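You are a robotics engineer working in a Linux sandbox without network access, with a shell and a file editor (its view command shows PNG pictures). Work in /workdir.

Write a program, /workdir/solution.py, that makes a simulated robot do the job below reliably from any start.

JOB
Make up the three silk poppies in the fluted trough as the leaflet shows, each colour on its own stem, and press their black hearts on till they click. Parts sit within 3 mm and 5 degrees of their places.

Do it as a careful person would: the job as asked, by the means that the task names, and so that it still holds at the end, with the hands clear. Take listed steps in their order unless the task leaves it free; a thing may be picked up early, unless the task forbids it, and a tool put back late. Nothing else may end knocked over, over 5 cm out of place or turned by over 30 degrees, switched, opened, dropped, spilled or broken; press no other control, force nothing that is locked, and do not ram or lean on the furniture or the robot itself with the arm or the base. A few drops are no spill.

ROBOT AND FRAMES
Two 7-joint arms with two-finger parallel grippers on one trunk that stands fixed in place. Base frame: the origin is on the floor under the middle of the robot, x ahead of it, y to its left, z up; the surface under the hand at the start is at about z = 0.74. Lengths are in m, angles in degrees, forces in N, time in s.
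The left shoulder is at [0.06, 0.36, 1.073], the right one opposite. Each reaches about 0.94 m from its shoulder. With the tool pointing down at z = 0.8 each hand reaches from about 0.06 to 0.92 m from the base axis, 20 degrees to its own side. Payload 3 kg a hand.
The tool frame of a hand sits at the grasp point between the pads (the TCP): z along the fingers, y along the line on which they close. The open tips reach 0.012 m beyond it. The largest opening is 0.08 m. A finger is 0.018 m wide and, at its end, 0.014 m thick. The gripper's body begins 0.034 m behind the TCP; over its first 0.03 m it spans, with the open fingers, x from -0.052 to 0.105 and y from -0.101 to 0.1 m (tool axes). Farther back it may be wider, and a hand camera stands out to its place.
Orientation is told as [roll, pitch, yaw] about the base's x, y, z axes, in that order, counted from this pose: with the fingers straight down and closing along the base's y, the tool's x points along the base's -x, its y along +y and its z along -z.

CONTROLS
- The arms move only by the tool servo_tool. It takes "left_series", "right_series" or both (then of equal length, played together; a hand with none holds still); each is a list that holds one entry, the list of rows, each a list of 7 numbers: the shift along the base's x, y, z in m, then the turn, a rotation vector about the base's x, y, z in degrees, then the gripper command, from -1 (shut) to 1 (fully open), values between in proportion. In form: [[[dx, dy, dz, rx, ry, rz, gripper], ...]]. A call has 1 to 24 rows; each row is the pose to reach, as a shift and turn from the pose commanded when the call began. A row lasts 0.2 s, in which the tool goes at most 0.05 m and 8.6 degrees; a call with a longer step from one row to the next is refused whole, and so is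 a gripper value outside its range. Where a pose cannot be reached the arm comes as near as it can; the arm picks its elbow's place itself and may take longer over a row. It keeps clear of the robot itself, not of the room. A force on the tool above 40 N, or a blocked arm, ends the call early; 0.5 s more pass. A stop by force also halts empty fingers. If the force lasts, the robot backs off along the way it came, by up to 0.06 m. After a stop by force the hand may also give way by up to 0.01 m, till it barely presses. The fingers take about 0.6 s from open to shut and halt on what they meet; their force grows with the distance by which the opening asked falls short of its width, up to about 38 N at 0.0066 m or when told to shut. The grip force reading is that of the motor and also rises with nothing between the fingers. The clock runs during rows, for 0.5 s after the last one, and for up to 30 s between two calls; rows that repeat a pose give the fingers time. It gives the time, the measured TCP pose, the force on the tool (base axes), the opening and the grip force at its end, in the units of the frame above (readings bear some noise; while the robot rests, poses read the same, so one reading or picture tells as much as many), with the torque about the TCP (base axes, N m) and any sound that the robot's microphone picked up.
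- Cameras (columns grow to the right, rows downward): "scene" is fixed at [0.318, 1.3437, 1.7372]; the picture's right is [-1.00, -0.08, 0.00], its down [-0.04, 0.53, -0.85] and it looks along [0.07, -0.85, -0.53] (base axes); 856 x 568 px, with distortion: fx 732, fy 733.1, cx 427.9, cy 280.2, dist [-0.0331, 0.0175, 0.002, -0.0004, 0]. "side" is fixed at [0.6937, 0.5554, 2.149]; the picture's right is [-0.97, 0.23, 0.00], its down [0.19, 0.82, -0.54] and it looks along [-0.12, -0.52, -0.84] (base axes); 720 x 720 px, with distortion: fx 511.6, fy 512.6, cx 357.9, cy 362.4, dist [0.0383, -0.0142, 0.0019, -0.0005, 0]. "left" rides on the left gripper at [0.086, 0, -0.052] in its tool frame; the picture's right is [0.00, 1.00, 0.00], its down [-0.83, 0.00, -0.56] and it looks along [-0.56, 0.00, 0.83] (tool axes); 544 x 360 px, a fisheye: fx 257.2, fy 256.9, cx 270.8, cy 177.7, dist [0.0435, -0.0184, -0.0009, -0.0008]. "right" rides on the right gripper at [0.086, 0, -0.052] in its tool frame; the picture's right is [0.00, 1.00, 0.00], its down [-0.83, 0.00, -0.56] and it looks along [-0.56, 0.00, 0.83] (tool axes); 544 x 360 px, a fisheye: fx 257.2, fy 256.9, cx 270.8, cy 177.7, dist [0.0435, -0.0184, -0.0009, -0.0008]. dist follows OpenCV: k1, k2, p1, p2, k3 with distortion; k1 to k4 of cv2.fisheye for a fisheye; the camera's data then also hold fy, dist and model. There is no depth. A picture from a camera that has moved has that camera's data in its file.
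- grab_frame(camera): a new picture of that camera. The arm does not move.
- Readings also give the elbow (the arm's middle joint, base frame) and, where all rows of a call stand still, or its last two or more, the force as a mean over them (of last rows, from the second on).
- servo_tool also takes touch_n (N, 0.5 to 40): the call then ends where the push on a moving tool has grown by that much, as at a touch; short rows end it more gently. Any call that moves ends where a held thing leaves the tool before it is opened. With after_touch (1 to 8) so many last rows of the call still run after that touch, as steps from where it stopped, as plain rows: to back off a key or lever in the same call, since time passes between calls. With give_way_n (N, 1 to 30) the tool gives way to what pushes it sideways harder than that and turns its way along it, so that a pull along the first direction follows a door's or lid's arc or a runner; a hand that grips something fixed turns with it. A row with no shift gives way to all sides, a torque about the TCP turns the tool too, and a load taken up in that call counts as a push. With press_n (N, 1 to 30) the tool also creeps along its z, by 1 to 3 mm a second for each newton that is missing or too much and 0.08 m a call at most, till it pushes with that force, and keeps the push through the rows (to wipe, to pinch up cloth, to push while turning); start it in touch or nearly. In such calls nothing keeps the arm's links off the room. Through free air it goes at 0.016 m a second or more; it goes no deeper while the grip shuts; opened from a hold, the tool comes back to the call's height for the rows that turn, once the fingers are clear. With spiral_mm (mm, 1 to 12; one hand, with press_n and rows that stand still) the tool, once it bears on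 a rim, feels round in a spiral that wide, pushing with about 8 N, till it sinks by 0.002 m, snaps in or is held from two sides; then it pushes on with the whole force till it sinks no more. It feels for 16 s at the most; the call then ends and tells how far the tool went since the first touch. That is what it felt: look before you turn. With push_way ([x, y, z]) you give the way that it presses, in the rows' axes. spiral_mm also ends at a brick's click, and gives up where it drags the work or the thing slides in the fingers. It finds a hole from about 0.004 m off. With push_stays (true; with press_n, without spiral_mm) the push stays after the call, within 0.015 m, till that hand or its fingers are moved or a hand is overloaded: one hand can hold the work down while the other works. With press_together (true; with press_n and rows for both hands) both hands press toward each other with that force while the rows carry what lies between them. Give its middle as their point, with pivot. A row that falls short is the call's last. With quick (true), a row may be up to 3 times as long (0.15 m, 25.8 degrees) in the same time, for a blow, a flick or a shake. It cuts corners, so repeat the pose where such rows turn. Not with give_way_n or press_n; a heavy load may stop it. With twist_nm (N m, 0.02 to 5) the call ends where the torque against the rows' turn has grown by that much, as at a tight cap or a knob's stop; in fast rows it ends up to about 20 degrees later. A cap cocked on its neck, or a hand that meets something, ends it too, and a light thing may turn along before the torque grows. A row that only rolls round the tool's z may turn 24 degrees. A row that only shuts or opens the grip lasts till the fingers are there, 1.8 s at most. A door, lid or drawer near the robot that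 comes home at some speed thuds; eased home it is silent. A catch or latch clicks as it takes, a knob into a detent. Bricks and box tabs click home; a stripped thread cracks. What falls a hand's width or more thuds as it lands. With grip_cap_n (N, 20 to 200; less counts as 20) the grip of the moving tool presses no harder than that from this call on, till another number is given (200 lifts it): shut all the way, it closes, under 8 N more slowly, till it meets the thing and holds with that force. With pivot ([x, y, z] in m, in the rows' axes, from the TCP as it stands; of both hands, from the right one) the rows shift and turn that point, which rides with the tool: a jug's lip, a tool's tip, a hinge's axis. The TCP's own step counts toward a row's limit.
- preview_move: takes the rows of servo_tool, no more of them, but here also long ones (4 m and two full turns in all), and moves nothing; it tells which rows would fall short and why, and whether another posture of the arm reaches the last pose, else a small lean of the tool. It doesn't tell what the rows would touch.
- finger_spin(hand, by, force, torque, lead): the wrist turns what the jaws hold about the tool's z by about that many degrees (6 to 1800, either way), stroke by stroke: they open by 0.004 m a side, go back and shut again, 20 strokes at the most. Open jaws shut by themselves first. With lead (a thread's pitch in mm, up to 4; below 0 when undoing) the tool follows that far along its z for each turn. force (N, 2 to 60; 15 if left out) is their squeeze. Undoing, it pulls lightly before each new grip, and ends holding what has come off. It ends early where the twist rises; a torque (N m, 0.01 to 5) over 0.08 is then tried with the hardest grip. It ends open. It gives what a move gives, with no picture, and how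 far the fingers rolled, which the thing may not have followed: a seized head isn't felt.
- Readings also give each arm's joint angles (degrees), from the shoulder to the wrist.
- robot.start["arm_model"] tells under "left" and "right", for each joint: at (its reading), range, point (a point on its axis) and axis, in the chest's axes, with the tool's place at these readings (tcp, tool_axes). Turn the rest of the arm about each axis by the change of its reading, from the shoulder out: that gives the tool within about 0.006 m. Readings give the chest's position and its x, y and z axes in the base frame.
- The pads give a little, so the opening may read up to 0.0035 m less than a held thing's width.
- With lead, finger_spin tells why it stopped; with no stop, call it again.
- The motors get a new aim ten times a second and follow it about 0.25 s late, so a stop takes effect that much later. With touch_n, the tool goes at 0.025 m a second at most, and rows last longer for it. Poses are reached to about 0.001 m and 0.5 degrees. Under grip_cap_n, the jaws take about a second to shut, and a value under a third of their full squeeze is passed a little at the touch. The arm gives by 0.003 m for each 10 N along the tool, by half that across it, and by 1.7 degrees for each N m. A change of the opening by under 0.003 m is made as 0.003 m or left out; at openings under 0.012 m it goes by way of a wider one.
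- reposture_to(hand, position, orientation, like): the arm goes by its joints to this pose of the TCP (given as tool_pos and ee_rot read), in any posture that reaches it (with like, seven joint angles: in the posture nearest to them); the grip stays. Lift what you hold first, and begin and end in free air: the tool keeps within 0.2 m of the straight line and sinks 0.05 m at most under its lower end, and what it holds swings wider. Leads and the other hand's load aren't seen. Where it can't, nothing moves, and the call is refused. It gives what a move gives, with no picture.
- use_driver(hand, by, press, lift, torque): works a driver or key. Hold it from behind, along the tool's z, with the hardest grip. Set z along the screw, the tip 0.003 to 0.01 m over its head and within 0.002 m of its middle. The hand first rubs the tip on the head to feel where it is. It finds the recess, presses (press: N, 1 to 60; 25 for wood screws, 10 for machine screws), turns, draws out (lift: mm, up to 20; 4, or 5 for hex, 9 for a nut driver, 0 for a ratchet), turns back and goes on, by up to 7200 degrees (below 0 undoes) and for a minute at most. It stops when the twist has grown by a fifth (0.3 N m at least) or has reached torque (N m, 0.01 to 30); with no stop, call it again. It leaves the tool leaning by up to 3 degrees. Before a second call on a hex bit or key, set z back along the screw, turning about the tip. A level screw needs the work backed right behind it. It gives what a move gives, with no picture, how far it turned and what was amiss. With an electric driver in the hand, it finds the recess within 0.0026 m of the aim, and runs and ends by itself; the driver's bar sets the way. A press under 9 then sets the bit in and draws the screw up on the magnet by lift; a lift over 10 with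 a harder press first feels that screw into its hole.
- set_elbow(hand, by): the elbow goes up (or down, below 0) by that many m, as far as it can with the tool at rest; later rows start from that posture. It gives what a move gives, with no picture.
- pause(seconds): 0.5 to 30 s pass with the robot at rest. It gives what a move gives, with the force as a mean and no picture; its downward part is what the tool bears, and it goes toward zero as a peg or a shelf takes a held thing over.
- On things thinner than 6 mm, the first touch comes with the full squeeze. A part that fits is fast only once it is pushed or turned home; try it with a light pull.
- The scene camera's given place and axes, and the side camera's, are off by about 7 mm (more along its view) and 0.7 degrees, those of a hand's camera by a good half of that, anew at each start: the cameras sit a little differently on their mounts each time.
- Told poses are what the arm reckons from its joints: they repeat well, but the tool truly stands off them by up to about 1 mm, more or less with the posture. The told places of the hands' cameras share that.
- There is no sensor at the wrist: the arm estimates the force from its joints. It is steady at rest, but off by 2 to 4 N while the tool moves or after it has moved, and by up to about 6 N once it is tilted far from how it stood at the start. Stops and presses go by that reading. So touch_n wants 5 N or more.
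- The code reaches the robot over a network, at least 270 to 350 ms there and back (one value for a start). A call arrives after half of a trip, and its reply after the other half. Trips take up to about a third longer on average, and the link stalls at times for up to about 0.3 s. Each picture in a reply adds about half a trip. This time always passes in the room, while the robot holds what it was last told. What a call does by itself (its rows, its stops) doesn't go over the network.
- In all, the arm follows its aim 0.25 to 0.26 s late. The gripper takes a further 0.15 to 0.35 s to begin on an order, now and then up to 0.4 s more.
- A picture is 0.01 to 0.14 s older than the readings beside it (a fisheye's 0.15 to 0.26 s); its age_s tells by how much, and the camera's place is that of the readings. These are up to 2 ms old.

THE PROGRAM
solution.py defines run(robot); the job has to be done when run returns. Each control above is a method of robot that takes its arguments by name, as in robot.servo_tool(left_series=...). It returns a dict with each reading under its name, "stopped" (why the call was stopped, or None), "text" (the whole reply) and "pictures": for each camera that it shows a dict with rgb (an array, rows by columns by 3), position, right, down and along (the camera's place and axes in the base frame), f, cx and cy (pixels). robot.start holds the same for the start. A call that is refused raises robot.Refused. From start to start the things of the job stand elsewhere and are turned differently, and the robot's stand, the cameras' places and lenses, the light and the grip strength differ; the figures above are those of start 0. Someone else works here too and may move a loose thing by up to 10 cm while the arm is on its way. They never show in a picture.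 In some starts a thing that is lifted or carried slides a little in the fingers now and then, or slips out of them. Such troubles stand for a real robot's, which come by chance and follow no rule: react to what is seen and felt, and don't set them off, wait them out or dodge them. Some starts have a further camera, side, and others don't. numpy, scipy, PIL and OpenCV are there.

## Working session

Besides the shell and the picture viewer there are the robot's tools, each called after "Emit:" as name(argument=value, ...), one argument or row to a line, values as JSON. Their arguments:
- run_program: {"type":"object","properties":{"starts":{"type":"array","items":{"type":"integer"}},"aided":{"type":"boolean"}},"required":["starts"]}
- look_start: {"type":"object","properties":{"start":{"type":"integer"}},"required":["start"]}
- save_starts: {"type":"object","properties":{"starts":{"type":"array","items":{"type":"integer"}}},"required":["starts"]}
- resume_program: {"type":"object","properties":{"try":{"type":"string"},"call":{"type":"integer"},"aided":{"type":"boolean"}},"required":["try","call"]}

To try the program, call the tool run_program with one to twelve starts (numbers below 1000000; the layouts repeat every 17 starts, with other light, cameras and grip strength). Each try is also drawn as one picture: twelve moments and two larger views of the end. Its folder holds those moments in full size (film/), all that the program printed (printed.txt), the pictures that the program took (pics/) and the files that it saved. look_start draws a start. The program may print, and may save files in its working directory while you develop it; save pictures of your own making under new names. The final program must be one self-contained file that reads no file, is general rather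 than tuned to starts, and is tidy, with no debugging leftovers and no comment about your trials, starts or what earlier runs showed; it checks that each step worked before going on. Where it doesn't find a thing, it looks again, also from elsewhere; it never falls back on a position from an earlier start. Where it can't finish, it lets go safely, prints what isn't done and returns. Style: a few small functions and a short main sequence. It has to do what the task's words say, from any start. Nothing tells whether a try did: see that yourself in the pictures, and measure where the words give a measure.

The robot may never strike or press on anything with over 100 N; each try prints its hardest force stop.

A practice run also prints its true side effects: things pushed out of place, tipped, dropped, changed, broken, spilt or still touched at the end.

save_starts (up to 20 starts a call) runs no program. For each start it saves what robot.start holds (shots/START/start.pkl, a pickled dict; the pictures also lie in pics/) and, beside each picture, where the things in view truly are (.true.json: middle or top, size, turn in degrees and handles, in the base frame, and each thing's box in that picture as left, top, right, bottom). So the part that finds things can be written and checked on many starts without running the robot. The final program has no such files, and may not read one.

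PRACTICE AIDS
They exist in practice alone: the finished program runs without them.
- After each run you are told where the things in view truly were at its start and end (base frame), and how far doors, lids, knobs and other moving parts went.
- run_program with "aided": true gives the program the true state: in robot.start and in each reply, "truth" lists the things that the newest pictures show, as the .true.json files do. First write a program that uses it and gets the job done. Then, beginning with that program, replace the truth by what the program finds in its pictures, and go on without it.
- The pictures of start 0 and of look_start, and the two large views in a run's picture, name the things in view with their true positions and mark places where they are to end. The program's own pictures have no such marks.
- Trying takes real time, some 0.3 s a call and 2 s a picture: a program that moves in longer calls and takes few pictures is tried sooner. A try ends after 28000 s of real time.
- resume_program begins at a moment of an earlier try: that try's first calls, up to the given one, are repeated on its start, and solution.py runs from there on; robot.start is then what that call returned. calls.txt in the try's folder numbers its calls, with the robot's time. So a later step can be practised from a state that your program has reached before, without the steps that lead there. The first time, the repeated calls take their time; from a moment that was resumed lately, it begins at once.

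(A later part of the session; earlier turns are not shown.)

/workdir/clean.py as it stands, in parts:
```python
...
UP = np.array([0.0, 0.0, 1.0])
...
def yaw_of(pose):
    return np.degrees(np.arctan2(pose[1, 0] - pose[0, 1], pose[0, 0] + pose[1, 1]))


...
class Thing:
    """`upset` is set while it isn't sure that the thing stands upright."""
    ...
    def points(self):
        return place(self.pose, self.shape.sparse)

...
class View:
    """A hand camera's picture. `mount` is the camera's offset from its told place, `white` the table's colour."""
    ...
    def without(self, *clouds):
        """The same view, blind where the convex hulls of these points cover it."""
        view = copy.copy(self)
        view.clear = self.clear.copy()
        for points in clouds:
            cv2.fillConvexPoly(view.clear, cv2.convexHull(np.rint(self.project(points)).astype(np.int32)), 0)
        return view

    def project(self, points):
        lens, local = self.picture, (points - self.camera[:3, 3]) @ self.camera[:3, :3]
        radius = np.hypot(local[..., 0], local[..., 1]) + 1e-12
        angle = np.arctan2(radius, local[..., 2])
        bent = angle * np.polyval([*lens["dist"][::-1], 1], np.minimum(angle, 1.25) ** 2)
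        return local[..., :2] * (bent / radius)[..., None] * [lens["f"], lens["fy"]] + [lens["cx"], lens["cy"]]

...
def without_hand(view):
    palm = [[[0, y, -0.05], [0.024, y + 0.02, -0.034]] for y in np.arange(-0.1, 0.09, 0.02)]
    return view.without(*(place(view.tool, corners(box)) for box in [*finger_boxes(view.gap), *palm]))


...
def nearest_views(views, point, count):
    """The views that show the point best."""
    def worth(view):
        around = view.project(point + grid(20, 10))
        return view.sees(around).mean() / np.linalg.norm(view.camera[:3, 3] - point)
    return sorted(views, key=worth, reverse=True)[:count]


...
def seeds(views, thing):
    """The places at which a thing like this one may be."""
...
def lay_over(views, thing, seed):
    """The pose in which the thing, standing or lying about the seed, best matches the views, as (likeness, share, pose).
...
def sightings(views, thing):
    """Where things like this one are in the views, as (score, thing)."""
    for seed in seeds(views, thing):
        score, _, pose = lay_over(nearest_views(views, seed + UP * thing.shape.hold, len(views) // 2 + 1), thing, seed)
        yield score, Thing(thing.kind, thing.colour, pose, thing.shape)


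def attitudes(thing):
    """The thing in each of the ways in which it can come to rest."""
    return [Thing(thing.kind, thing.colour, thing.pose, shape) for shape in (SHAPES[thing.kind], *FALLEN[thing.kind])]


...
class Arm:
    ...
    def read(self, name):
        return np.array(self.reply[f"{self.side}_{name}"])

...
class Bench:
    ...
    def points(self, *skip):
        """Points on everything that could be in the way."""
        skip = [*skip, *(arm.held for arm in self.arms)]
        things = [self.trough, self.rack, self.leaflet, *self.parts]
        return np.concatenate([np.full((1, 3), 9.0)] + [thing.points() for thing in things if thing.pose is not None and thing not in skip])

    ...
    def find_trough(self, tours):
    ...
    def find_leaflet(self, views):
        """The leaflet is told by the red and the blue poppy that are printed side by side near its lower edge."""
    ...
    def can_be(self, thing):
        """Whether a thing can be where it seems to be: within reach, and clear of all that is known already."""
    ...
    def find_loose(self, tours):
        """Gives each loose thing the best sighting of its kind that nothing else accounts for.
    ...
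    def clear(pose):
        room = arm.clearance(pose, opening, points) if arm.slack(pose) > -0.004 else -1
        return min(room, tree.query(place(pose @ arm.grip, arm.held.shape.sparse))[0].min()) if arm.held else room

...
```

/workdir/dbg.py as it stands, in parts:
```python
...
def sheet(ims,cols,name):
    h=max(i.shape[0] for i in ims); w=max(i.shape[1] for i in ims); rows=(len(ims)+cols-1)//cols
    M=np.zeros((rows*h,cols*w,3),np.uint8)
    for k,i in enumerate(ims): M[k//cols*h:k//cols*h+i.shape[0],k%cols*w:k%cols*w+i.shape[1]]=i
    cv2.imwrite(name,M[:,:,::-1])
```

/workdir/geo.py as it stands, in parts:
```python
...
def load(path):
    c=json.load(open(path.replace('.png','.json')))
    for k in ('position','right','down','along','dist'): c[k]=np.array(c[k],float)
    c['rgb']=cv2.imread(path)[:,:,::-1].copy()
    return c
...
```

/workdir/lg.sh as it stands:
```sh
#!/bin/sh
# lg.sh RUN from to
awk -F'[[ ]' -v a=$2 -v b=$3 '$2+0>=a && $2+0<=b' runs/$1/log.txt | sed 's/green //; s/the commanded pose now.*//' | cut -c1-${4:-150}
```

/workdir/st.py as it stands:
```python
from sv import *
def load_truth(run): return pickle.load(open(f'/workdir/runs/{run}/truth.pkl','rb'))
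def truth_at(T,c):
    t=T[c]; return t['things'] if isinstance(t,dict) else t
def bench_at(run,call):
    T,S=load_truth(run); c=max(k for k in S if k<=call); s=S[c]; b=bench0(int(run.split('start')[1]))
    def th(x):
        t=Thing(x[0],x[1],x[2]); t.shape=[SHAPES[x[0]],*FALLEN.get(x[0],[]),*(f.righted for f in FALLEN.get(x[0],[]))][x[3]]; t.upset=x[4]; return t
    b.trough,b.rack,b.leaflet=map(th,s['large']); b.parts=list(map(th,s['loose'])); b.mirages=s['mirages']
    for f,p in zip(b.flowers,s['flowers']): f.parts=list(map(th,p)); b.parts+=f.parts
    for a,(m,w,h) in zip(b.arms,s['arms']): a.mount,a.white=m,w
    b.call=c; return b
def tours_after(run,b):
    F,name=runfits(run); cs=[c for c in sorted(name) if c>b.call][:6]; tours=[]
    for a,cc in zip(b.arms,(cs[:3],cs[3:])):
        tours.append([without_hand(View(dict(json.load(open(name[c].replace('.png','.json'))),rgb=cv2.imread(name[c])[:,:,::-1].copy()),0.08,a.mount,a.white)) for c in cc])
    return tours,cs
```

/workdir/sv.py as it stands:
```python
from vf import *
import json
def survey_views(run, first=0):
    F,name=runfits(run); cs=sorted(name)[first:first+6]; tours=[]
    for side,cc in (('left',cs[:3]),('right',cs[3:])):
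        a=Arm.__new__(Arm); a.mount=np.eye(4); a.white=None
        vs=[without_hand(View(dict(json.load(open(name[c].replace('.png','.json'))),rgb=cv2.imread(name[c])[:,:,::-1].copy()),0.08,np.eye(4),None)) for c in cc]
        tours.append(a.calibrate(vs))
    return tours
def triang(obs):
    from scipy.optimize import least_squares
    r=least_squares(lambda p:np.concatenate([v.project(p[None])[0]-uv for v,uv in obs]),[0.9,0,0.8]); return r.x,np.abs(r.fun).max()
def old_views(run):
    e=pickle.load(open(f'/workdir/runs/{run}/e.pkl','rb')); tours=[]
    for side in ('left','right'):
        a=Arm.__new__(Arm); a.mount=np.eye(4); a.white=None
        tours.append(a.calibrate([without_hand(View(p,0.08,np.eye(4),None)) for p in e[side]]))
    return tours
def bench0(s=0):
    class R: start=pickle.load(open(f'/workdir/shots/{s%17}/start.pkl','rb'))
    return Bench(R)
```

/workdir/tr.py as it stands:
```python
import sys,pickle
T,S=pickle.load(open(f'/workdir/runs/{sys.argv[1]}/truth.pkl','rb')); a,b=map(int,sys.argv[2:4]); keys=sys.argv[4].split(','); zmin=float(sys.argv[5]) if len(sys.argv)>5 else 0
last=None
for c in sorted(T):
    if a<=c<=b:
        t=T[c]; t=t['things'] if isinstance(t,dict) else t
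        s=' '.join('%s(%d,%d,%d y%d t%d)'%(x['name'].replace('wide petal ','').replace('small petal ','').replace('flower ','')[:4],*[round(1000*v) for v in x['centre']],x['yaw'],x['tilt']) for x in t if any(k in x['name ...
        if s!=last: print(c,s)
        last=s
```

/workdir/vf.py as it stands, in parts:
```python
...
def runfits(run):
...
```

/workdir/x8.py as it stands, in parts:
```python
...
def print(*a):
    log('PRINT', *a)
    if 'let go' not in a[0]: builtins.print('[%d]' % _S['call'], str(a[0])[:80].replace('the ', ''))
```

```bash
cd /workdir && python3 - <<'E'
s=open('st.py').read()
s=s[:s.index('def tours_after')]+'''def tours_after(run,b):
    F,name=runfits(run); n=5 if any(t.upset for t in b.loose) else 3; cs=[c for c in sorted(name) if c>b.call][:2*n]; tours=[]
    for a,cc in zip(b.arms,(cs[:n],cs[n:])):
        tours.append([without_hand(View(dict(json.load(open(name[c].replace('.png','.json'))),rgb=cv2.imread(name[c])[:,:,::-1].copy()),0.08,a.mount,a.white)) for c in cc])
    return tours,cs
'''
open('st.py','w').write(s)
E
cat > t35.py <<'E'
from st import *
run,call,kind,colour=sys.argv[1],int(sys.argv[2]),sys.argv[3],sys.argv[4]
b=bench_at(run,call); tours,cs=tours_after(run,b); print(b.call,cs)
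b.find_trough(tours); b.find_leaflet(tours[0]+tours[1]); print('leaflet',b.leaflet.pose[:2,3],yaw_of(b.leaflet.pose))
th=[t for t in b.loose if (t.kind,t.colour)==(kind,colour)][0]; up=th.upset
b.find_loose(tours); print([(str(t),None if t.pose is None else np.round(t.pose[:2,3],3),t.upset) for t in b.loose if t.colour==colour])
for t in b.loose:
    if (t.kind,t.colour)==(kind,colour): t.pose=None
masks=b.masks(th); ims=[]
for k,views in enumerate(tours):
    vs=[v.without(*masks) for v in views]
    for i,m in enumerate(attitudes(th)):
        for s,t in sightings(vs,m):
            if s>0.2: print(k,i,round(s,2),np.round(1000*t.pose[:2,3]),b.can_be(t))
    ims+=[((255*(v.rgb/255)**0.6)*(0.5+0.5*v.clear[...,None])).astype(np.uint8)[::-1,::-1] for v in vs]
sheet(ims,3,'v/o.png')
E
OMP_NUM_THREADS=1 python3 t35.py 051_start395 690 ring red
```

```text
680 [683, 685, 687, 689, 691, 694, 696, 698, 700, 702]
leaflet [ 0.96500053 -0.12794825] -10.44507297287853
[('red ring', array([ 0.674, -0.41 ]), True), ('red cup', array([ 0.849, -0.291]), np.False_)]
0 0 0.32 [ 686. -388.] True
0 0 0.66 [ 853. -303.] False
0 1 0.33 [ 674. -410.] True
0 1 0.41 [ 859. -312.] False
1 0 0.22 [ 666. -381.] True
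1 0 0.84 [ 851. -303.] False
1 1 0.2 [ 675. -395.] True
1 1 0.67 [ 853. -305.] False
```

View /workdir/v/o.png

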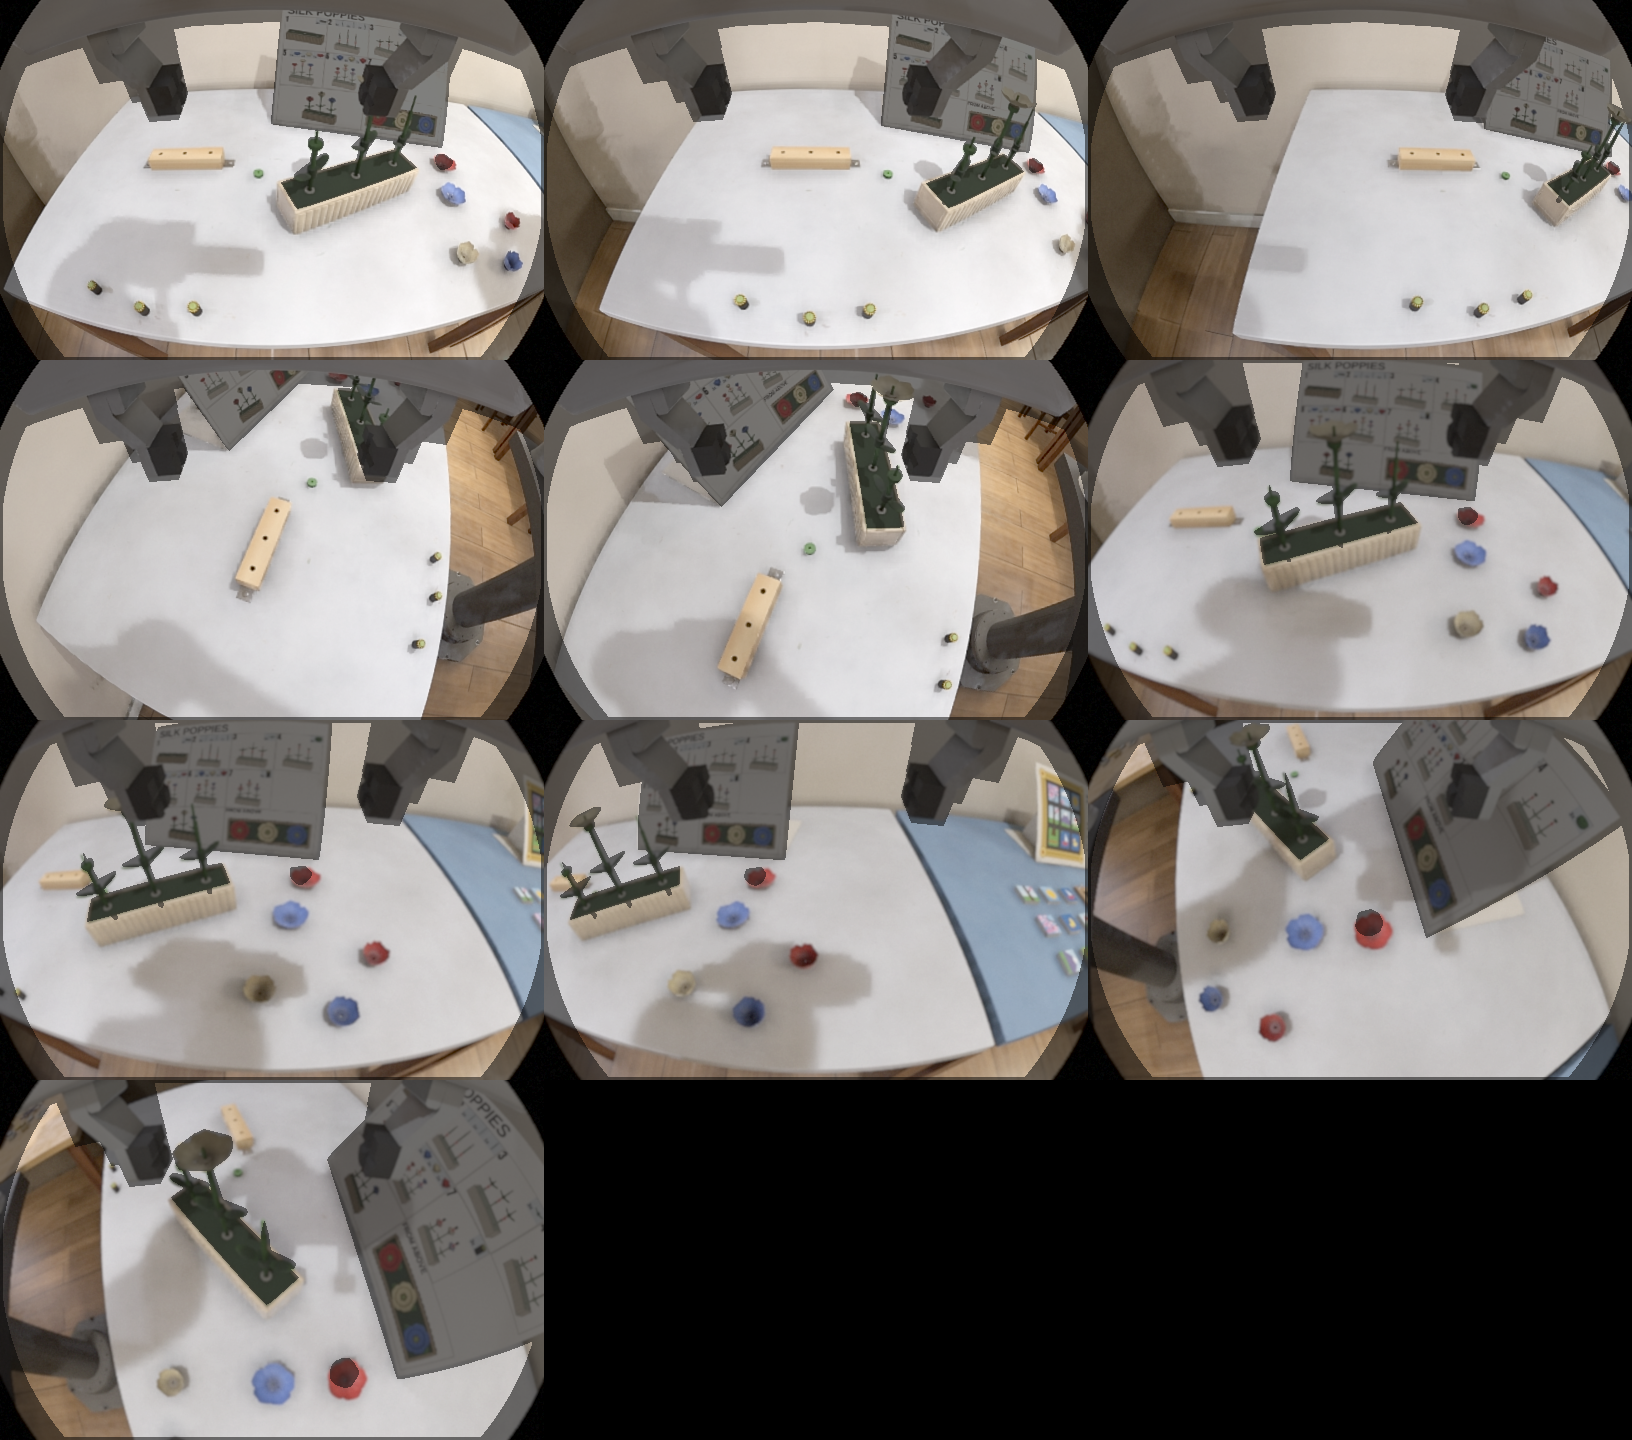

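```bash
cd /workdir && cat > t36.py <<'E'
from st import *
run,call,kind,colour=sys.argv[1],int(sys.argv[2]),sys.argv[3],sys.argv[4]
b=bench_at(run,call); tours,cs=tours_after(run,b)
for k,views in enumerate(tours):
    views=[v.without(*(p.points() for p in b.mounted)) for v in views]
    th=Thing(kind,colour)
    for seed in seeds(views,th):
        r=[lay_over(nearest_views(views,seed+UP*th.shape.hold,n),th,seed) for n in (2,3)]
        if r[0][0]>0.25 or r[1][0]>0.25: print(k,[(round(s,2),round(sh,2),np.round(1000*p[:2,3]).tolist()) for s,sh,p in r])
E
export OMP_NUM_THREADS=1; python3 t36.py 051_start395 690 cup red; echo;  python3 t36.py 051_start395 690 ring red; ./lg.sh 051_start398 235 400 250 | grep -v -E "lag|grip|locate"; python3 tr.py 051_start398 230 400 leaf
```

```text
0 [(np.float64(0.58), np.float64(0.92), [675.0, -385.0]), (np.float64(0.49), np.float64(0.92), [675.0, -385.0])]
0 [(np.float64(0.7), np.float64(0.53), [850.0, -291.0]), (np.float64(0.72), np.float64(0.49), [849.0, -291.0])]
0 [(np.float64(0.49), np.float64(0.28), [996.0, -191.0]), (np.float64(0.48), np.float64(0.26), [1013.0, -196.0])]
1 [(np.float64(0.62), np.float64(0.56), [674.0, -389.0]), (np.float64(0.6), np.float64(0.6), [674.0, -388.0])]
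1 [(np.float64(0.39), np.float64(0.27), [842.0, -306.0]), (np.float64(0.48), np.float64(0.32), [842.0, -306.0])]
1 [(np.float64(0.5), np.float64(0.24), [995.0, -164.0]), (np.float64(0.43), np.float64(0.24), [995.0, -164.0])]

0 [(np.float64(0.86), np.float64(0.9), [851.0, -299.0]), (np.float64(0.82), np.float64(0.89), [851.0, -299.0])]
0 [(np.float64(0.38), np.float64(0.35), [686.0, -388.0]), (np.float64(0.32), np.float64(0.35), [686.0, -388.0])]
0 [(np.float64(0.38), np.float64(0.21), [1013.0, -199.0]), (np.float64(0.37), np.float64(0.27), [1016.0, -204.0])]
1 [(np.float64(0.91), np.float64(0.98), [851.0, -304.0]), (np.float64(0.87), np.float64(0.84), [851.0, -303.0])]
1 [(np.float64(0.33), np.float64(0.21), [1004.0, -168.0]), (np.float64(0.3), np.float64(0.17), [1004.0, -168.0])]
[235 436s] LETGO leaves [728.4, 3.9, 1028.6] y-88.5 l165.0
[235 436s] PRINT leaves cream: let go
[257 472s] SURVEY trough [740.0, -38.3, 740.0] y-110.5 l0.0 | leaves None; green leaves [782.2, 144.0, 738.4] y97.1 l0.0 A0; green calyx [746.3, 311.2, 738.8] y2.2 l0.0; green calyx [691.7, 156.3, 738.7] y-1.8 l0.0; green calyx [611.9, 49.1, 739.2] y
[257 472s] VIEW red ring left [782.2, 144.0, 746.8] y0.0 l0.0 h-120 t10 room 21 score 0.8
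[264 510s]  EXAMINE leaves [783.2, 144.6, 741.4] y97.6 l0.0 0
[264 510s] PICK leaves left [783.2, 144.6, 741.4] y97.6 l0.0 h-102 t10 room 20 score 21.1
[275 540s]  DROP [740.3, -38.2, 922.5] y94.5 l0.0 h-105 t10 room 16
[286 557s]    ! stopped in row 6 (left hand): the force on the tool changed by as much as was asked; 
[319 607s]   PECK leaves None
[370 682s]   PECK leaves (-1.1, 0.6)
[372 686s]   SEAT? leaves
[376 692s]   SEAT leaves dz 1.0 share 0.86 yaw err 0.7
[376 692s] PRINT leaves red: the leaves is not to be seen
[398 728s] SURVEY trough [740.0, -38.3, 740.0] y-110.5 l0.0 | leaves None; green calyx [691.6, 155.9, 738.9] y-0.8 l0.0; green calyx [746.2, 311.4, 739.4] y-0.8 l0.0; green calyx [612.0, 48.8, 739.2] y-1.9 l0.0; blue ring [780.2, -227.4, 737.8] y-3.0
[398 728s] PRINT leaves red: the leaves is not to be seen
231 leaf(783,144,748 y-83 t0) leaf(761,216,748 y0 t0) leaf(712,-117,842 y-86 t0)
238 leaf(783,144,748 y-83 t0) leaf(730,4,802 y-65 t15) leaf(711,-117,842 y-86 t0)
274 leaf(783,144,748 y-82 t0) leaf(730,4,802 y-65 t15) leaf(711,-117,842 y-86 t0)
277 leaf(717,-62,1056 y-84 t1) leaf(730,4,802 y-65 t15) leaf(711,-117,842 y-86 t0)
279 leaf(747,-34,995 y-84 t1) leaf(730,4,802 y-65 t15) leaf(711,-117,842 y-86 t0)
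281 leaf(707,-29,993 y-83 t1) leaf(730,4,802 y-65 t15) leaf(711,-117,842 y-86 t0)
283 leaf(741,-39,971 y-84 t2) leaf(730,4,802 y-65 t15) leaf(711,-117,842 y-86 t0)
321 leaf(718,-60,1061 y-85 t0) leaf(730,4,802 y-65 t14) leaf(711,-117,842 y-86 t0)
323 leaf(747,-36,996 y-84 t0) leaf(730,4,802 y-65 t14) leaf(711,-117,842 y-86 t0)
325 leaf(707,-29,997 y-84 t0) leaf(730,4,802 y-65 t14) leaf(711,-117,842 y-86 t0)
327 leaf(741,-40,970 y-85 t1) leaf(730,4,802 y-65 t14) leaf(711,-117,842 y-86 t0)
374 leaf(742,-38,854 y-85 t0) leaf(730,4,802 y-65 t14) leaf(711,-117,842 y-86 t0)
```

```bash
cd /workdir && for d in runs/0[2-5]*; do [ -f $d/log.txt ] && grep -E "PRINT.*(has left the fingers|left the tool|held thing)" $d/log.txt | head -3 | sed "s|^|$(basename $d) |" | cut -c1-150; done; ./lg.sh 051_start391 60 270 170 | grep -v -E "lag|SURVEY"
```

```text
023_start3 [637 1248s] PRINT Not finished: the right arm stopped: stopped in row 5 (right hand): the held thing left the tool; the commanded pose is n
023_start6 [125 196s] PRINT cream poppy, stem: the left arm stopped: stopped in row 5 (left hand): the held thing left the tool; the commanded pose is
024_start6 [701 1389s] PRINT cream poppy, heart: the left arm stopped: stopped in row 5 (left hand): the held thing left the tool; the commanded pose 
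024_start7 [603 1156s] PRINT blue poppy, heart: the left arm stopped: stopped in row 9 (left hand): the held thing left the tool; the commanded pose i
024_start7 [642 1230s] PRINT blue poppy, heart: the right arm stopped: stopped in row 8 (right hand): the held thing left the tool; the commanded pose
024_start9 [327 617s] PRINT cream poppy, ring: the right arm stopped: stopped in row 14 (right hand): the held thing left the tool; the commanded pose
024_start9 [328 620s] PRINT cream poppy, ring: the cream ring has left the fingers
028_start207 [487 650s] PRINT the stem of the cream poppy: the left arm stopped: stopped in row 14 (left hand): the held thing left the tool; the comm
028_start212 [362 669s] PRINT the ring of the red poppy: the left arm stopped: stopped in row 1 (left hand): the held thing left the tool; the command
034_start30 [161 294s] PRINT the leaves of the cream poppy: the left arm stopped: stopped in row 9 (left hand): the held thing left the tool; the comm
038_start8 [176 315s] PRINT the leaves of the cream poppy: the left arm stopped: stopped in row 1 (left hand): the held thing left the tool; the comma
039_start307 [1437 3868s] PRINT the ring of the red poppy: the right arm stopped: stopped in row 1 (right hand): the held thing left the tool; the com
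039_start307 [1439 3874s] PRINT the ring of the red poppy: the red ring has left the fingers
039_start308 [209 391s] PRINT the leaves of the red poppy: the left arm stopped: stopped in row 5 (left hand): the held thing left the tool; the comma
039_start311 [626 1136s] PRINT the heart of the red poppy: the left arm stopped: stopped in row 8 (left hand): the held thing left the tool; the comma
040_start324 [25 51s] PRINT the stem of the blue poppy: the left arm stopped: stopped in row 8 (left hand): the held thing left the tool; the commande
041_start342 [344 625s] PRINT the calyx of the red poppy: the left arm stopped: stopped in row 8 (left hand): the held thing left the tool; the comman
041_start353 [502 985s] PRINT the ring of the red poppy: the right arm stopped: stopped in row 8 (right hand): the held thing left the tool; the comma
041_start353 [504 990s] PRINT the ring of the red poppy: the red ring has left the fingers
044_start365 [193 359s] PRINT leaves cream: the left arm stopped: stopped in row 12 (left hand): the held thing left the tool; the commanded pose is n
044_start365 [195 362s] PRINT leaves cream: the green leaves has left the fingers
044_start369 [271 450s] PRINT leaves blue: the left arm stopped: stopped in row 9 (left hand): the held thing left the tool; the commanded pose is now
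044_start369 [273 457s] PRINT leaves blue: the green leaves has left the fingers
044_start369 [327 598s] PRINT leaves blue: the left arm stopped: stopped in row 5 (left hand): the held thing left the tool; the commanded pose is now
047_start370 [808 1528s] PRINT the heart of the red poppy: the left arm stopped: stopped in row 16 (left hand): the held thing left the tool; the comm
047_start377 [116 209s] PRINT the leaves of the blue poppy: the left arm stopped: stopped in row 3 (left hand): the held thing left the tool; the comm
047_start377 [118 213s] PRINT the leaves of the blue poppy: the green leaves has left the fingers
047_start381 [539 979s] PRINT the cup of the red poppy: the right arm stopped: stopped in row 7 (right hand): the held thing left the tool; the comman
047_start381 [541 983s] PRINT the cup of the red poppy: the red cup has left the fingers
051_start391 [266 527s] PRINT stem cream: the green long stem has left the fingers
051_start391 [1033 2073s] PRINT ring blue: the right arm stopped: stopped in row 3 (right hand): the held thing left the tool; the commanded pose is n
051_start391 [1035 2079s] PRINT ring blue: the blue ring has left the fingers
[60 111s]   grip long stem 1 [-1.2, -1.0, -176.2] rot[-0.3, -0.0, 3.9] d [-1.5, -4.1, -9.7] share 0.76 gap 5.8 sag -1.2
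[66 118s]   grip long stem 4 [-0.5, -0.9, -176.0] rot[-0.2, -0.9, 3.8] d [0.0, 0.1, 0.2] share 0.85 gap 5.8 sag -1.2
[66 118s]   locate white eyelet 3 [754.1, -53.7, 792.4] y0.0 l0.0 d [2.2, -0.2, -0.1] share 1.00
[68 120s]   grip long stem 5 [-3.4, -0.8, -175.6] rot[-0.2, -1.2, 3.8] d [-0.2, 0.1, 0.4] share 0.85 gap 5.8 sag -1.2
[68 120s]   locate white eyelet 4 [754.0, -53.9, 792.4] y0.0 l0.0 d [2.2, -0.4, -0.1] share 0.99
[71 125s]   PECK long stem None
[73 126s]   grip long stem 1 [-8.1, -0.8, -175.1] rot[-0.2, 0.4, 3.9] d [-0.6, 0.0, 0.3] share 0.72 gap 5.8 sag -1.2
[79 133s]   grip long stem 4 [-7.2, -0.5, -174.6] rot[-0.0, -2.1, 3.8] d [-0.1, 0.3, 0.5] share 0.86 gap 5.8 sag -1.2
[79 133s]   locate white eyelet 3 [753.9, -53.9, 792.5] y0.0 l0.0 d [2.1, -0.4, -0.0] share 1.00
[81 136s]   grip long stem 5 [-13.6, -0.7, -173.3] rot[-0.0, 0.4, 3.9] d [-0.4, -0.2, 1.0] share 0.82 gap 5.8 sag -1.2
[81 136s]   locate white eyelet 4 [753.9, -53.8, 792.5] y0.0 l0.0 d [2.1, -0.4, -0.0] share 0.99
[84 140s]   PECK long stem None
[86 142s]   grip long stem 1 [-13.3, -0.3, -173.4] rot[0.1, 0.4, 3.9] d [-0.9, 0.4, -0.1] share 0.66 gap 5.8 sag -1.2
[92 148s]   grip long stem 4 [-11.8, -0.1, -173.2] rot[0.2, -3.1, 3.9] d [0.1, 0.2, 0.4] share 0.86 gap 5.8 sag -1.2
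[92 148s]   locate white eyelet 3 [753.8, -54.0, 792.4] y0.0 l0.0 d [2.0, -0.6, -0.1] share 1.00
[94 151s]   grip long stem 5 [-22.1, -0.4, -170.8] rot[0.1, 2.4, 3.8] d [-0.7, -0.3, 1.5] share 0.76 gap 5.8 sag -1.2
[94 151s]   locate white eyelet 4 [753.7, -54.1, 792.4] y0.0 l0.0 d [1.9, -0.6, -0.1] share 0.99
[97 156s]   PECK long stem None
[99 158s]   grip long stem 1 [-15.0, -0.5, -171.6] rot[0.0, 0.2, 3.8] d [-0.2, -0.1, -0.0] share 0.67 gap 5.8 sag -1.2
[105 164s]   grip long stem 4 [-13.8, -0.4, -172.8] rot[0.0, -0.1, 3.8] d [0.5, 0.0, -1.1] share 0.80 gap 5.8 sag -1.2
[105 164s]   locate white eyelet 3 [753.9, -53.9, 792.4] y0.0 l0.0 d [2.0, -0.4, -0.1] share 0.98
[107 167s]   grip long stem 5 [-13.6, -0.1, -172.5] rot[0.2, -3.4, 3.8] d [0.2, 0.3, 0.2] share 0.85 gap 5.8 sag -1.2
[107 167s]   locate white eyelet 4 [754.0, -53.9, 792.4] y0.0 l0.0 d [2.1, -0.5, -0.1] share 0.98
[110 172s]   PECK long stem None
[112 174s]   grip long stem 1 [-16.0, 0.7, -167.8] rot[0.3, -5.6, 3.8] d [8.8, 0.8, 3.5] share 0.67 gap 5.8 sag -1.2
[118 180s]   grip long stem 4 [-44.0, -0.5, -163.6] rot[0.0, 4.5, 3.8] d [-11.1, -1.2, 1.7] share 0.33 gap 5.8 sag -1.2
[118 180s]   locate white eyelet 3 [753.2, -53.6, 792.4] y0.0 l0.0 d [1.3, -0.2, -0.1] share 1.00
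[119 182s] PRINT stem cream: the left arm fell short
[127 196s]  DROP [724.4, 27.0, 758.0] y-24.0 l0.0 h-28 t6 room 23
[130 205s]   grip long stem 1 [-30.8, -0.5, -166.5] rot[0.1, 0.4, 3.8] d [0.0, 0.1, 0.1] share 0.38 gap 5.8 sag -1.2
[136 212s]   grip long stem 4 [-21.0, -0.2, -192.3] rot[-0.0, -2.8, 3.8] d [7.9, 0.3, -25.4] share 0.42 gap 5.8 sag -1.2
[136 212s]   locate white eyelet 3 [726.4, 26.1, 792.4] y0.0 l0.0 d [2.0, -0.9, -0.1] share 0.96
[138 214s]   grip long stem 5 [-30.2, 0.1, -190.9] rot[0.6, 0.1, 3.8] d [0.1, 0.3, 0.2] share 0.41 gap 5.8 sag -1.2
[138 214s]   locate white eyelet 4 [726.4, 26.2, 792.4] y0.0 l0.0 d [2.0, -0.8, -0.1] share 0.98
[141 220s]    ! stopped in row 6 (left hand): the force on the tool changed by as much as was asked; 
[141 220s]   PECK long stem (0.0, 0.0)
[142 222s]    ! None ['heard: thud'] [1.1, 0.9, 1.1] [0.0, -1.7, -0.1]
[143 223s] PICK long stem left [724.6, 26.6, 775.0] y-24.0 l0.3 h-28 t15 room 24 score 30.0
[149 233s] PRINT stem cream: the long stem is not where it was
[163 252s] PRINT stem cream: the long stem is not to be seen
[185 297s] VIEW red ring left [884.5, 18.9, 741.4] y0.0 l0.0 h-40 t30 room 18 score 0.7
[192 339s]  EXAMINE long stem [923.3, -24.5, 736.6] y-48.4 l2.4 1
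[192 339s] RIGHT long stem left [923.3, -24.5, 736.6] y-48.4 l2.4 h-48 t-65 room -99 score -109.9
[192 339s] FETCH long stem left [923.3, -24.5, 736.6] y-48.4 l2.4 h-48 t10 room 0 score 0.0
[192 339s] SLIDE [-80.0, -100.0, 0.0] (np.float64(4.863748725877575), 'left', (np.float64(-71.15403107191872), np.float64(9.999999999999996)))
[194 366s]   locate foam 1 [752.8, -51.9, 740.0] y-71.2 l0.0 d [1.0, 1.6, 0.0] share 0.95
[202 385s]   locate foam 1 [666.9, -136.9, 740.0] y-71.6 l0.0 d [-5.0, 16.6, -0.0] share 0.91
[202 385s] PRINT stem cream: the trough was in the way and has been slid aside
[224 420s] VIEW red ring left [884.1, 19.3, 741.7] y0.0 l0.0 h-0 t30 room 16 score 0.7
[231 463s]  EXAMINE long stem [831.2, 81.6, 741.6] y131.8 l2.7 1
[231 463s] RIGHT long stem right [831.2, 81.6, 741.6] y131.8 l2.7 h132 t-65 room -99 score -110.2
[231 463s] FETCH long stem left [831.2, 81.6, 741.6] y131.8 l2.7 h-48 t10 room 8 score 5.6
[237 472s]   locate long stem 3 [831.2, 78.8, 739.4] y131.6 l2.3 d [0.0, -2.8, -2.2] share 0.66
[242 480s]  DROP [626.4, -178.0, 794.0] y-161.5 l0.0 h18 t12 room 5
[246 491s] VIEW red ring left [680.5, -159.9, 800.6] y0.0 l0.0 h-0 t30 room 21 score 0.7
[249 495s]    elbow left
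[253 498s]  EXAMINE long stem [758.7, -134.4, 787.7] y18.8 l2.8 1
[253 498s] RIGHT long stem right [758.7, -134.4, 787.7] y18.8 l2.8 h19 t-65 room -99 score -109.9
[253 498s] FETCH long stem right [758.7, -134.4, 787.7] y18.8 l2.8 h-161 t-10 room 12 score 9.8
[261 519s]   locate long stem 3 [756.0, -134.3, 789.2] y18.8 l1.5 d [-2.7, 0.1, 1.5] share 0.94
[266 527s] PRINT stem cream: the long stem has left the fingers
```

```bash
cd /workdir && cat > t37.py <<'E'
from st import *
cases=[('051_start393',360,'caly'),('051_start397',380,'caly'),('051_start398',245,'leaf'),('051_start390',410,'caly'),('051_start391',700,'caly'),('051_start398',555,'caly')]
ims=[]
for run,call,key in cases:
    b=bench_at(run,call); tours,cs=tours_after(run,b); T,S=load_truth(run)
    th=[t for c in cs for t in truth_at(T,c) if key in t['name'] and 0.78<t['centre'][2]<0.815]
    print(run,cs[0],th[-1]['centre'],th[-1]['tilt']); p=np.array(th[-1]['centre'])
    for v in [tours[0][0],tours[0][4],tours[1][0],tours[1][4]]:
        u=v.project(p[None])[0]; im=cv2.getRectSubPix(v.rgb,(90,70),tuple(map(float,u)))
        im=np.clip(255*(im/v.white.mean()*1.6)**0.6,0,255).astype(np.uint8)[::-1,::-1]
        ims.append(cv2.resize(im,None,fx=3.5,fy=3.5,interpolation=cv2.INTER_CUBIC))
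sheet(ims,4,'v/o.png')
E
OMP_NUM_THREADS=1 python3 t37.py
```

```text
051_start393 346 [0.767, 0.01, 0.796] 0
051_start397 373 [0.765, 0.012, 0.796] 0
051_start398 238 [0.73, 0.004, 0.802] 15Traceback (most recent call last):
  File "/workdir/t37.py", line 7, in <module>
    print(run,cs[0],th[-1]['centre'],th[-1]['tilt']); p=np.array(th[-1]['centre'])
                    ~~^^^^
IndexError: list index out of range
```

View /workdir/v/o.png

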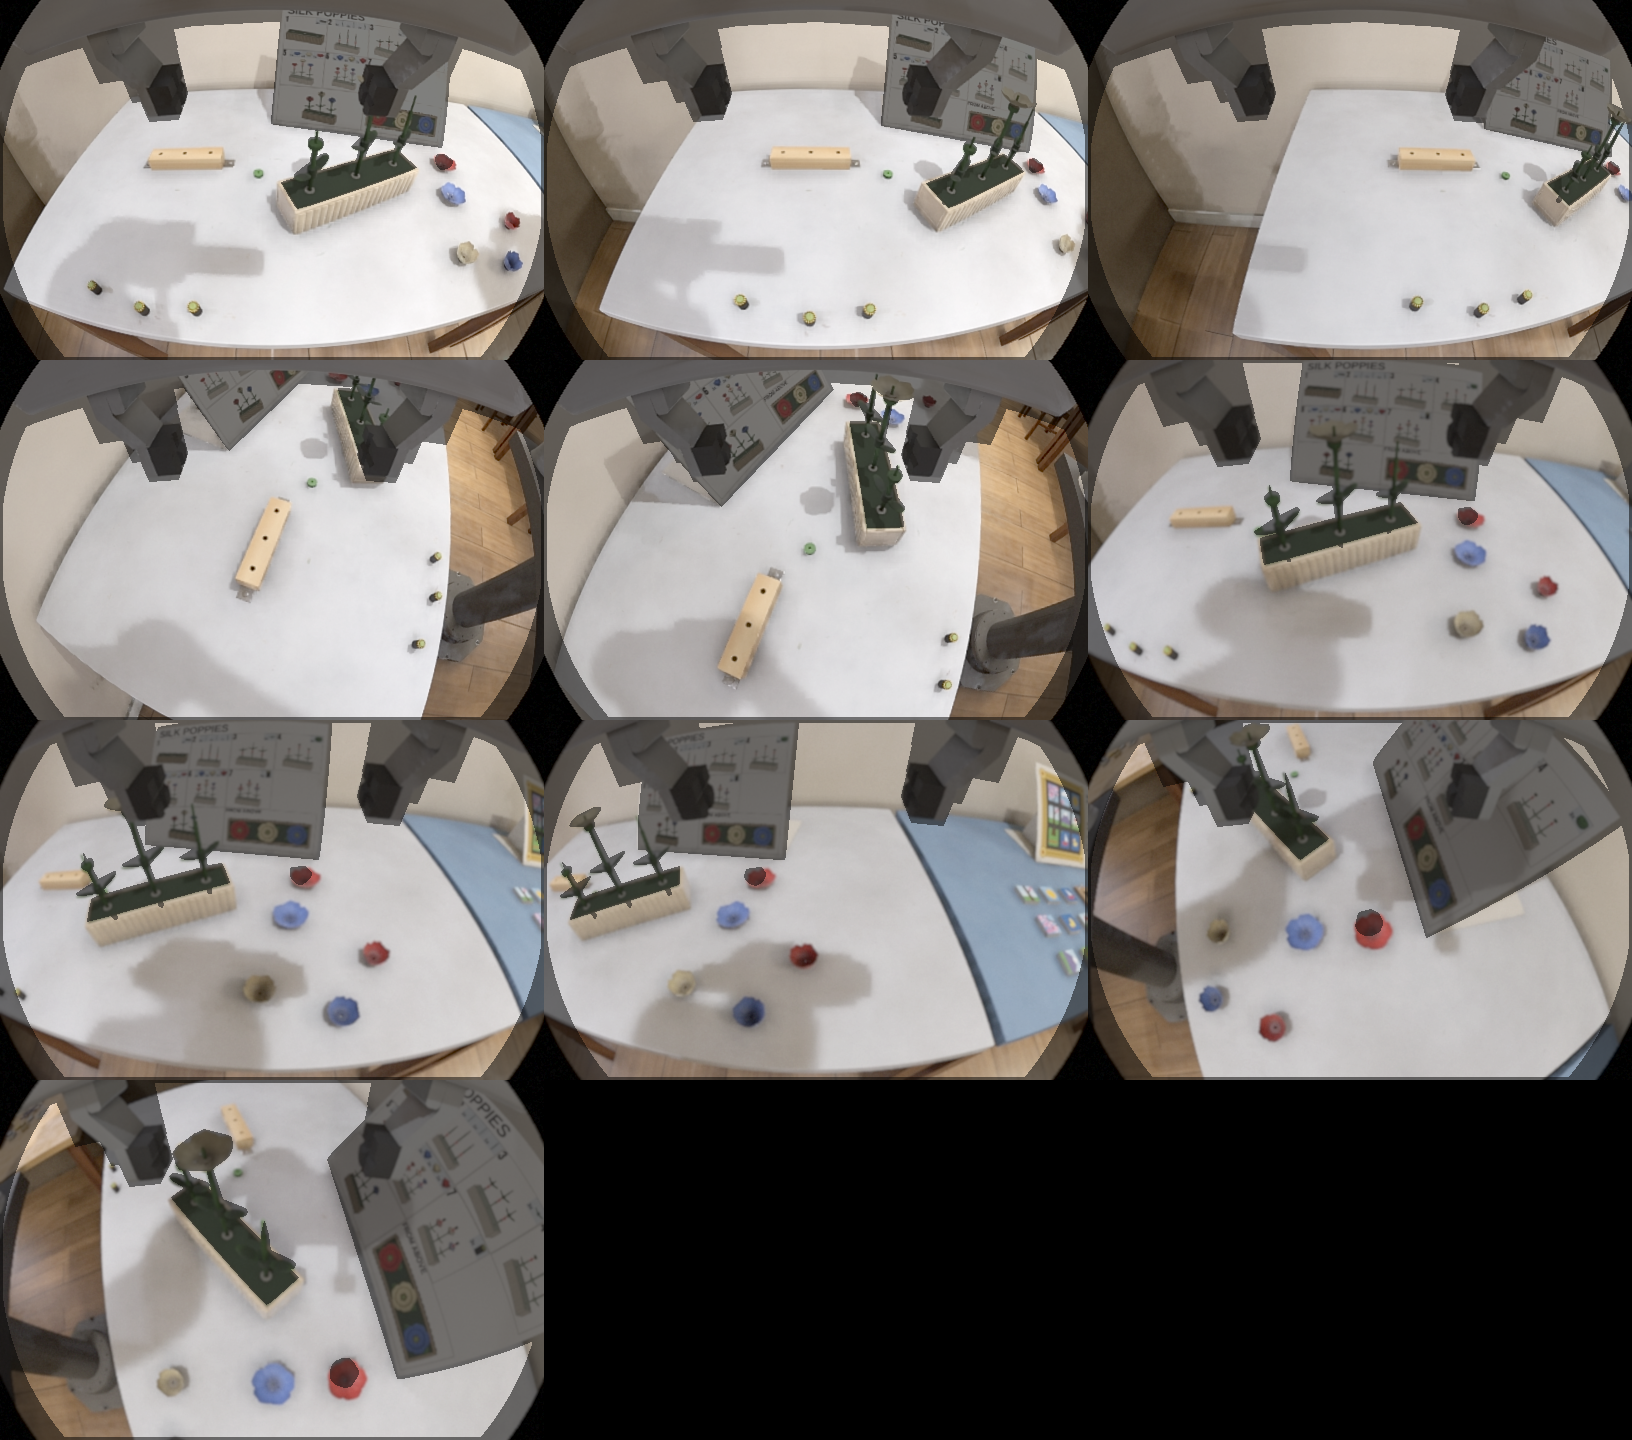

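```bash
cd /workdir && python3 tr.py 051_start390 395 640 caly 0.78 | head; python3 tr.py 051_start391 685 900 caly 0.78 | tail -5;  sed -i "s/('051_start390',410,'caly'),('051_start391',700,'caly')/('051_start390',505,'caly'),('051_start391',820,'caly')/" t37.py; OMP_NUM_THREADS=1 python3 t37.py
```

```text
396 
404 caly(728,53,835 y-38 t14)
443 caly(744,-137,1032 y-129 t0) caly(728,53,835 y-38 t14)
445 caly(776,-111,963 y-129 t0) caly(728,53,835 y-38 t14)
447 caly(721,-154,964 y-129 t0) caly(728,53,835 y-38 t14)
449 caly(749,-133,937 y-129 t0) caly(728,53,835 y-38 t14)
457 caly(749,-133,901 y-129 t0) caly(728,53,835 y-38 t15)
480 caly(768,-62,1058 y-130 t0) caly(749,-133,901 y-129 t0) caly(728,53,835 y-38 t15)
482 caly(760,-18,995 y-131 t0) caly(749,-133,901 y-129 t0) caly(728,53,835 y-38 t15)
484 caly(725,-79,994 y-131 t0) caly(749,-133,901 y-129 t0) caly(728,53,835 y-38 t15)
791 caly(681,-144,801 y74 t90) caly(689,-157,1060 y-73 t0) caly(695,-220,901 y28 t0)
793 caly(681,-144,801 y74 t90) caly(687,-111,996 y-73 t0) caly(695,-220,901 y28 t0)
795 caly(681,-144,801 y74 t90) caly(643,-164,995 y-73 t0) caly(695,-220,901 y28 t0)
797 caly(681,-144,801 y74 t90) caly(668,-140,966 y-73 t0) caly(695,-220,901 y28 t0)
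811 caly(681,-144,801 y74 t90) caly(667,-140,931 y-73 t0) caly(695,-220,901 y28 t0)
051_start393 346 [0.767, 0.01, 0.796] 0
051_start397 373 [0.765, 0.012, 0.796] 0
051_start398 238 [0.73, 0.004, 0.802] 15Traceback (most recent call last):
  File "/workdir/t37.py", line 7, in <module>
    print(run,cs[0],th[-1]['centre'],th[-1]['tilt']); p=np.array(th[-1]['centre'])
                    ~~^^^^
IndexError: list index out of range
```

View /workdir/v/o.png

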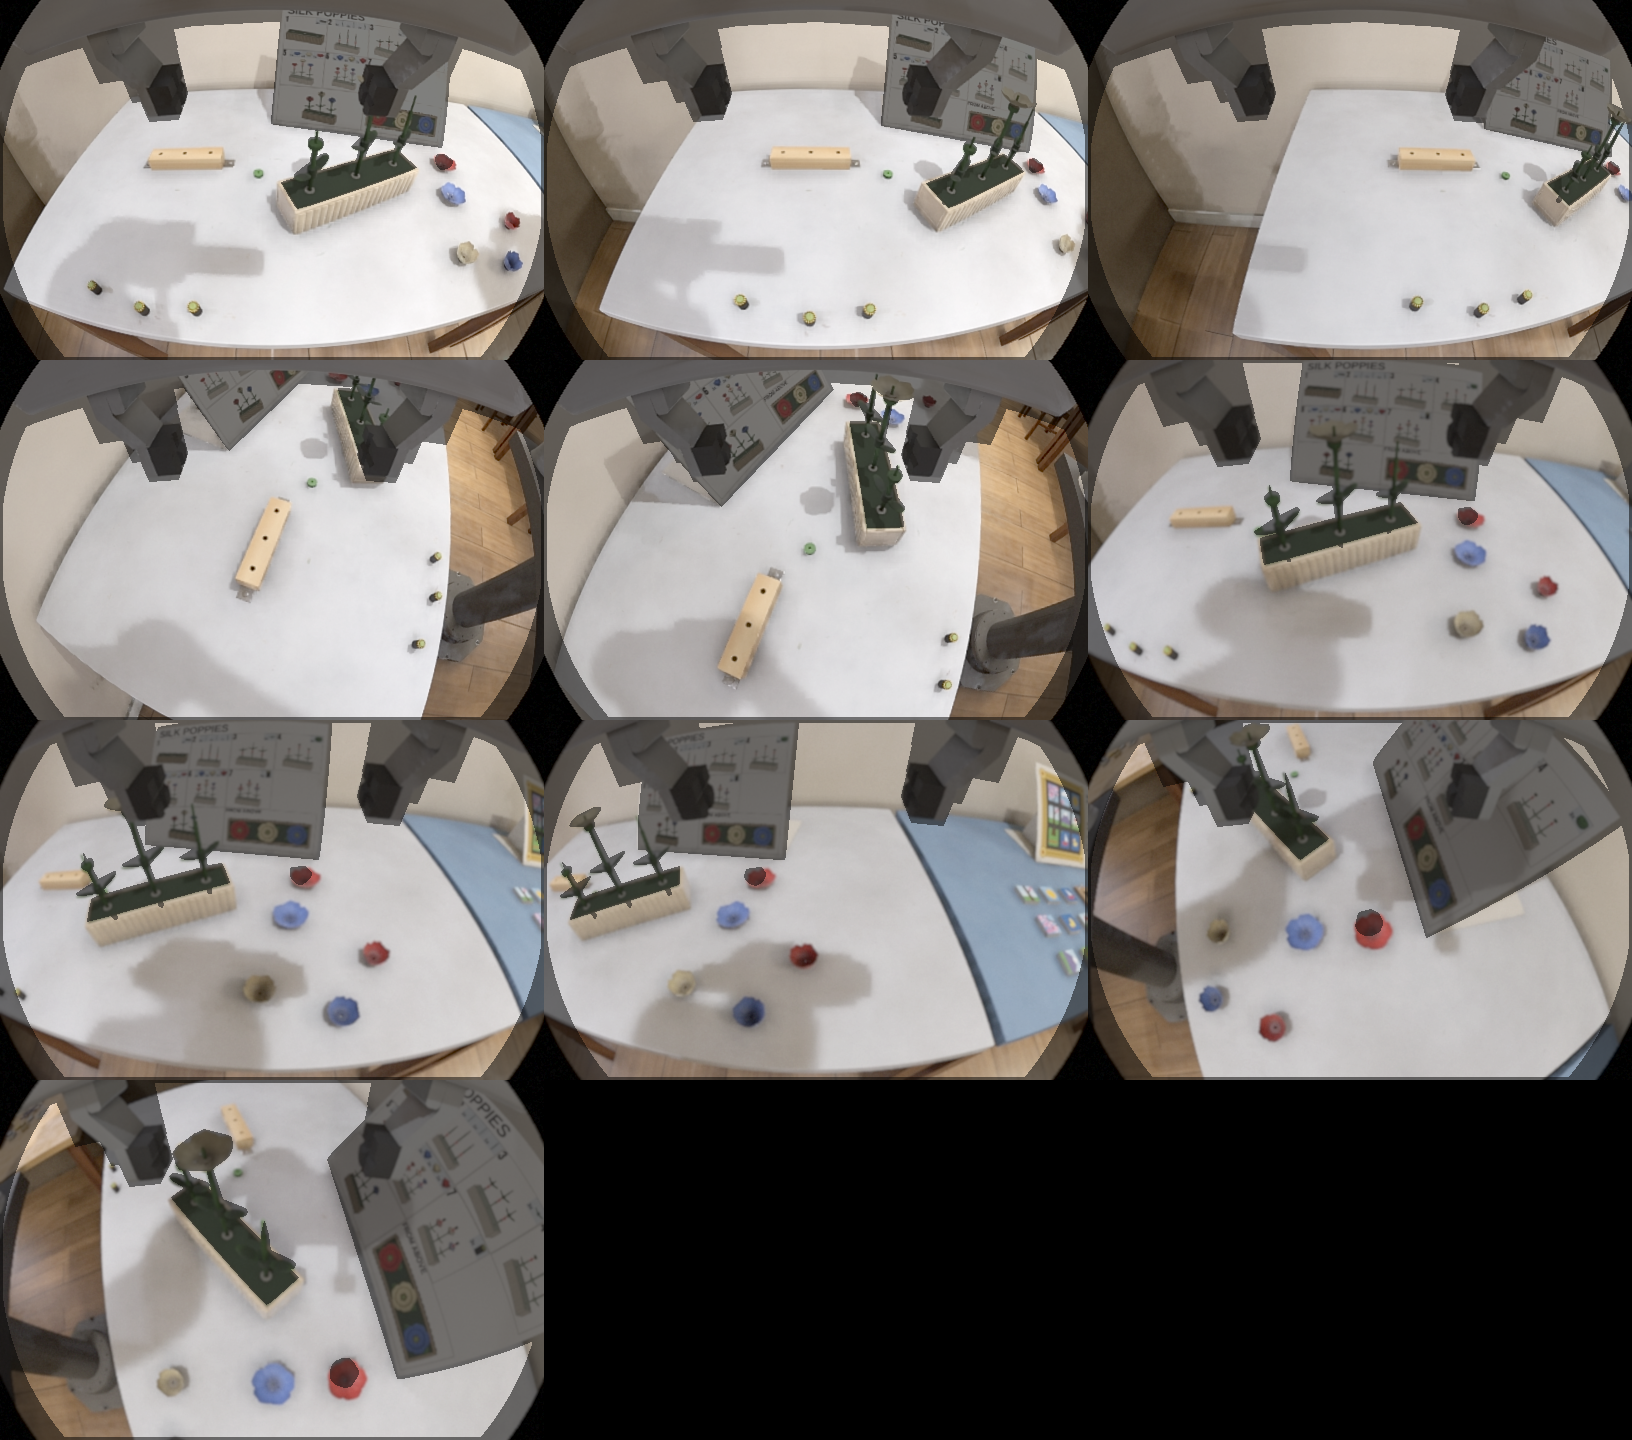

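```bash
cd /workdir && sed -i "s/<0.815/<0.84/" t37.py; OMP_NUM_THREADS=1 python3 t37.py && echo done
```

```text
051_start393 346 [0.767, 0.01, 0.796] 0
051_start397 373 [0.765, 0.012, 0.796] 0
051_start398 238 [0.73, 0.004, 0.802] 15
051_start390 497 [0.728, 0.053, 0.835] 15
051_start391 816 [0.681, -0.144, 0.801] 90
051_start398 548 [0.732, -0.109, 0.796] 0
done
```

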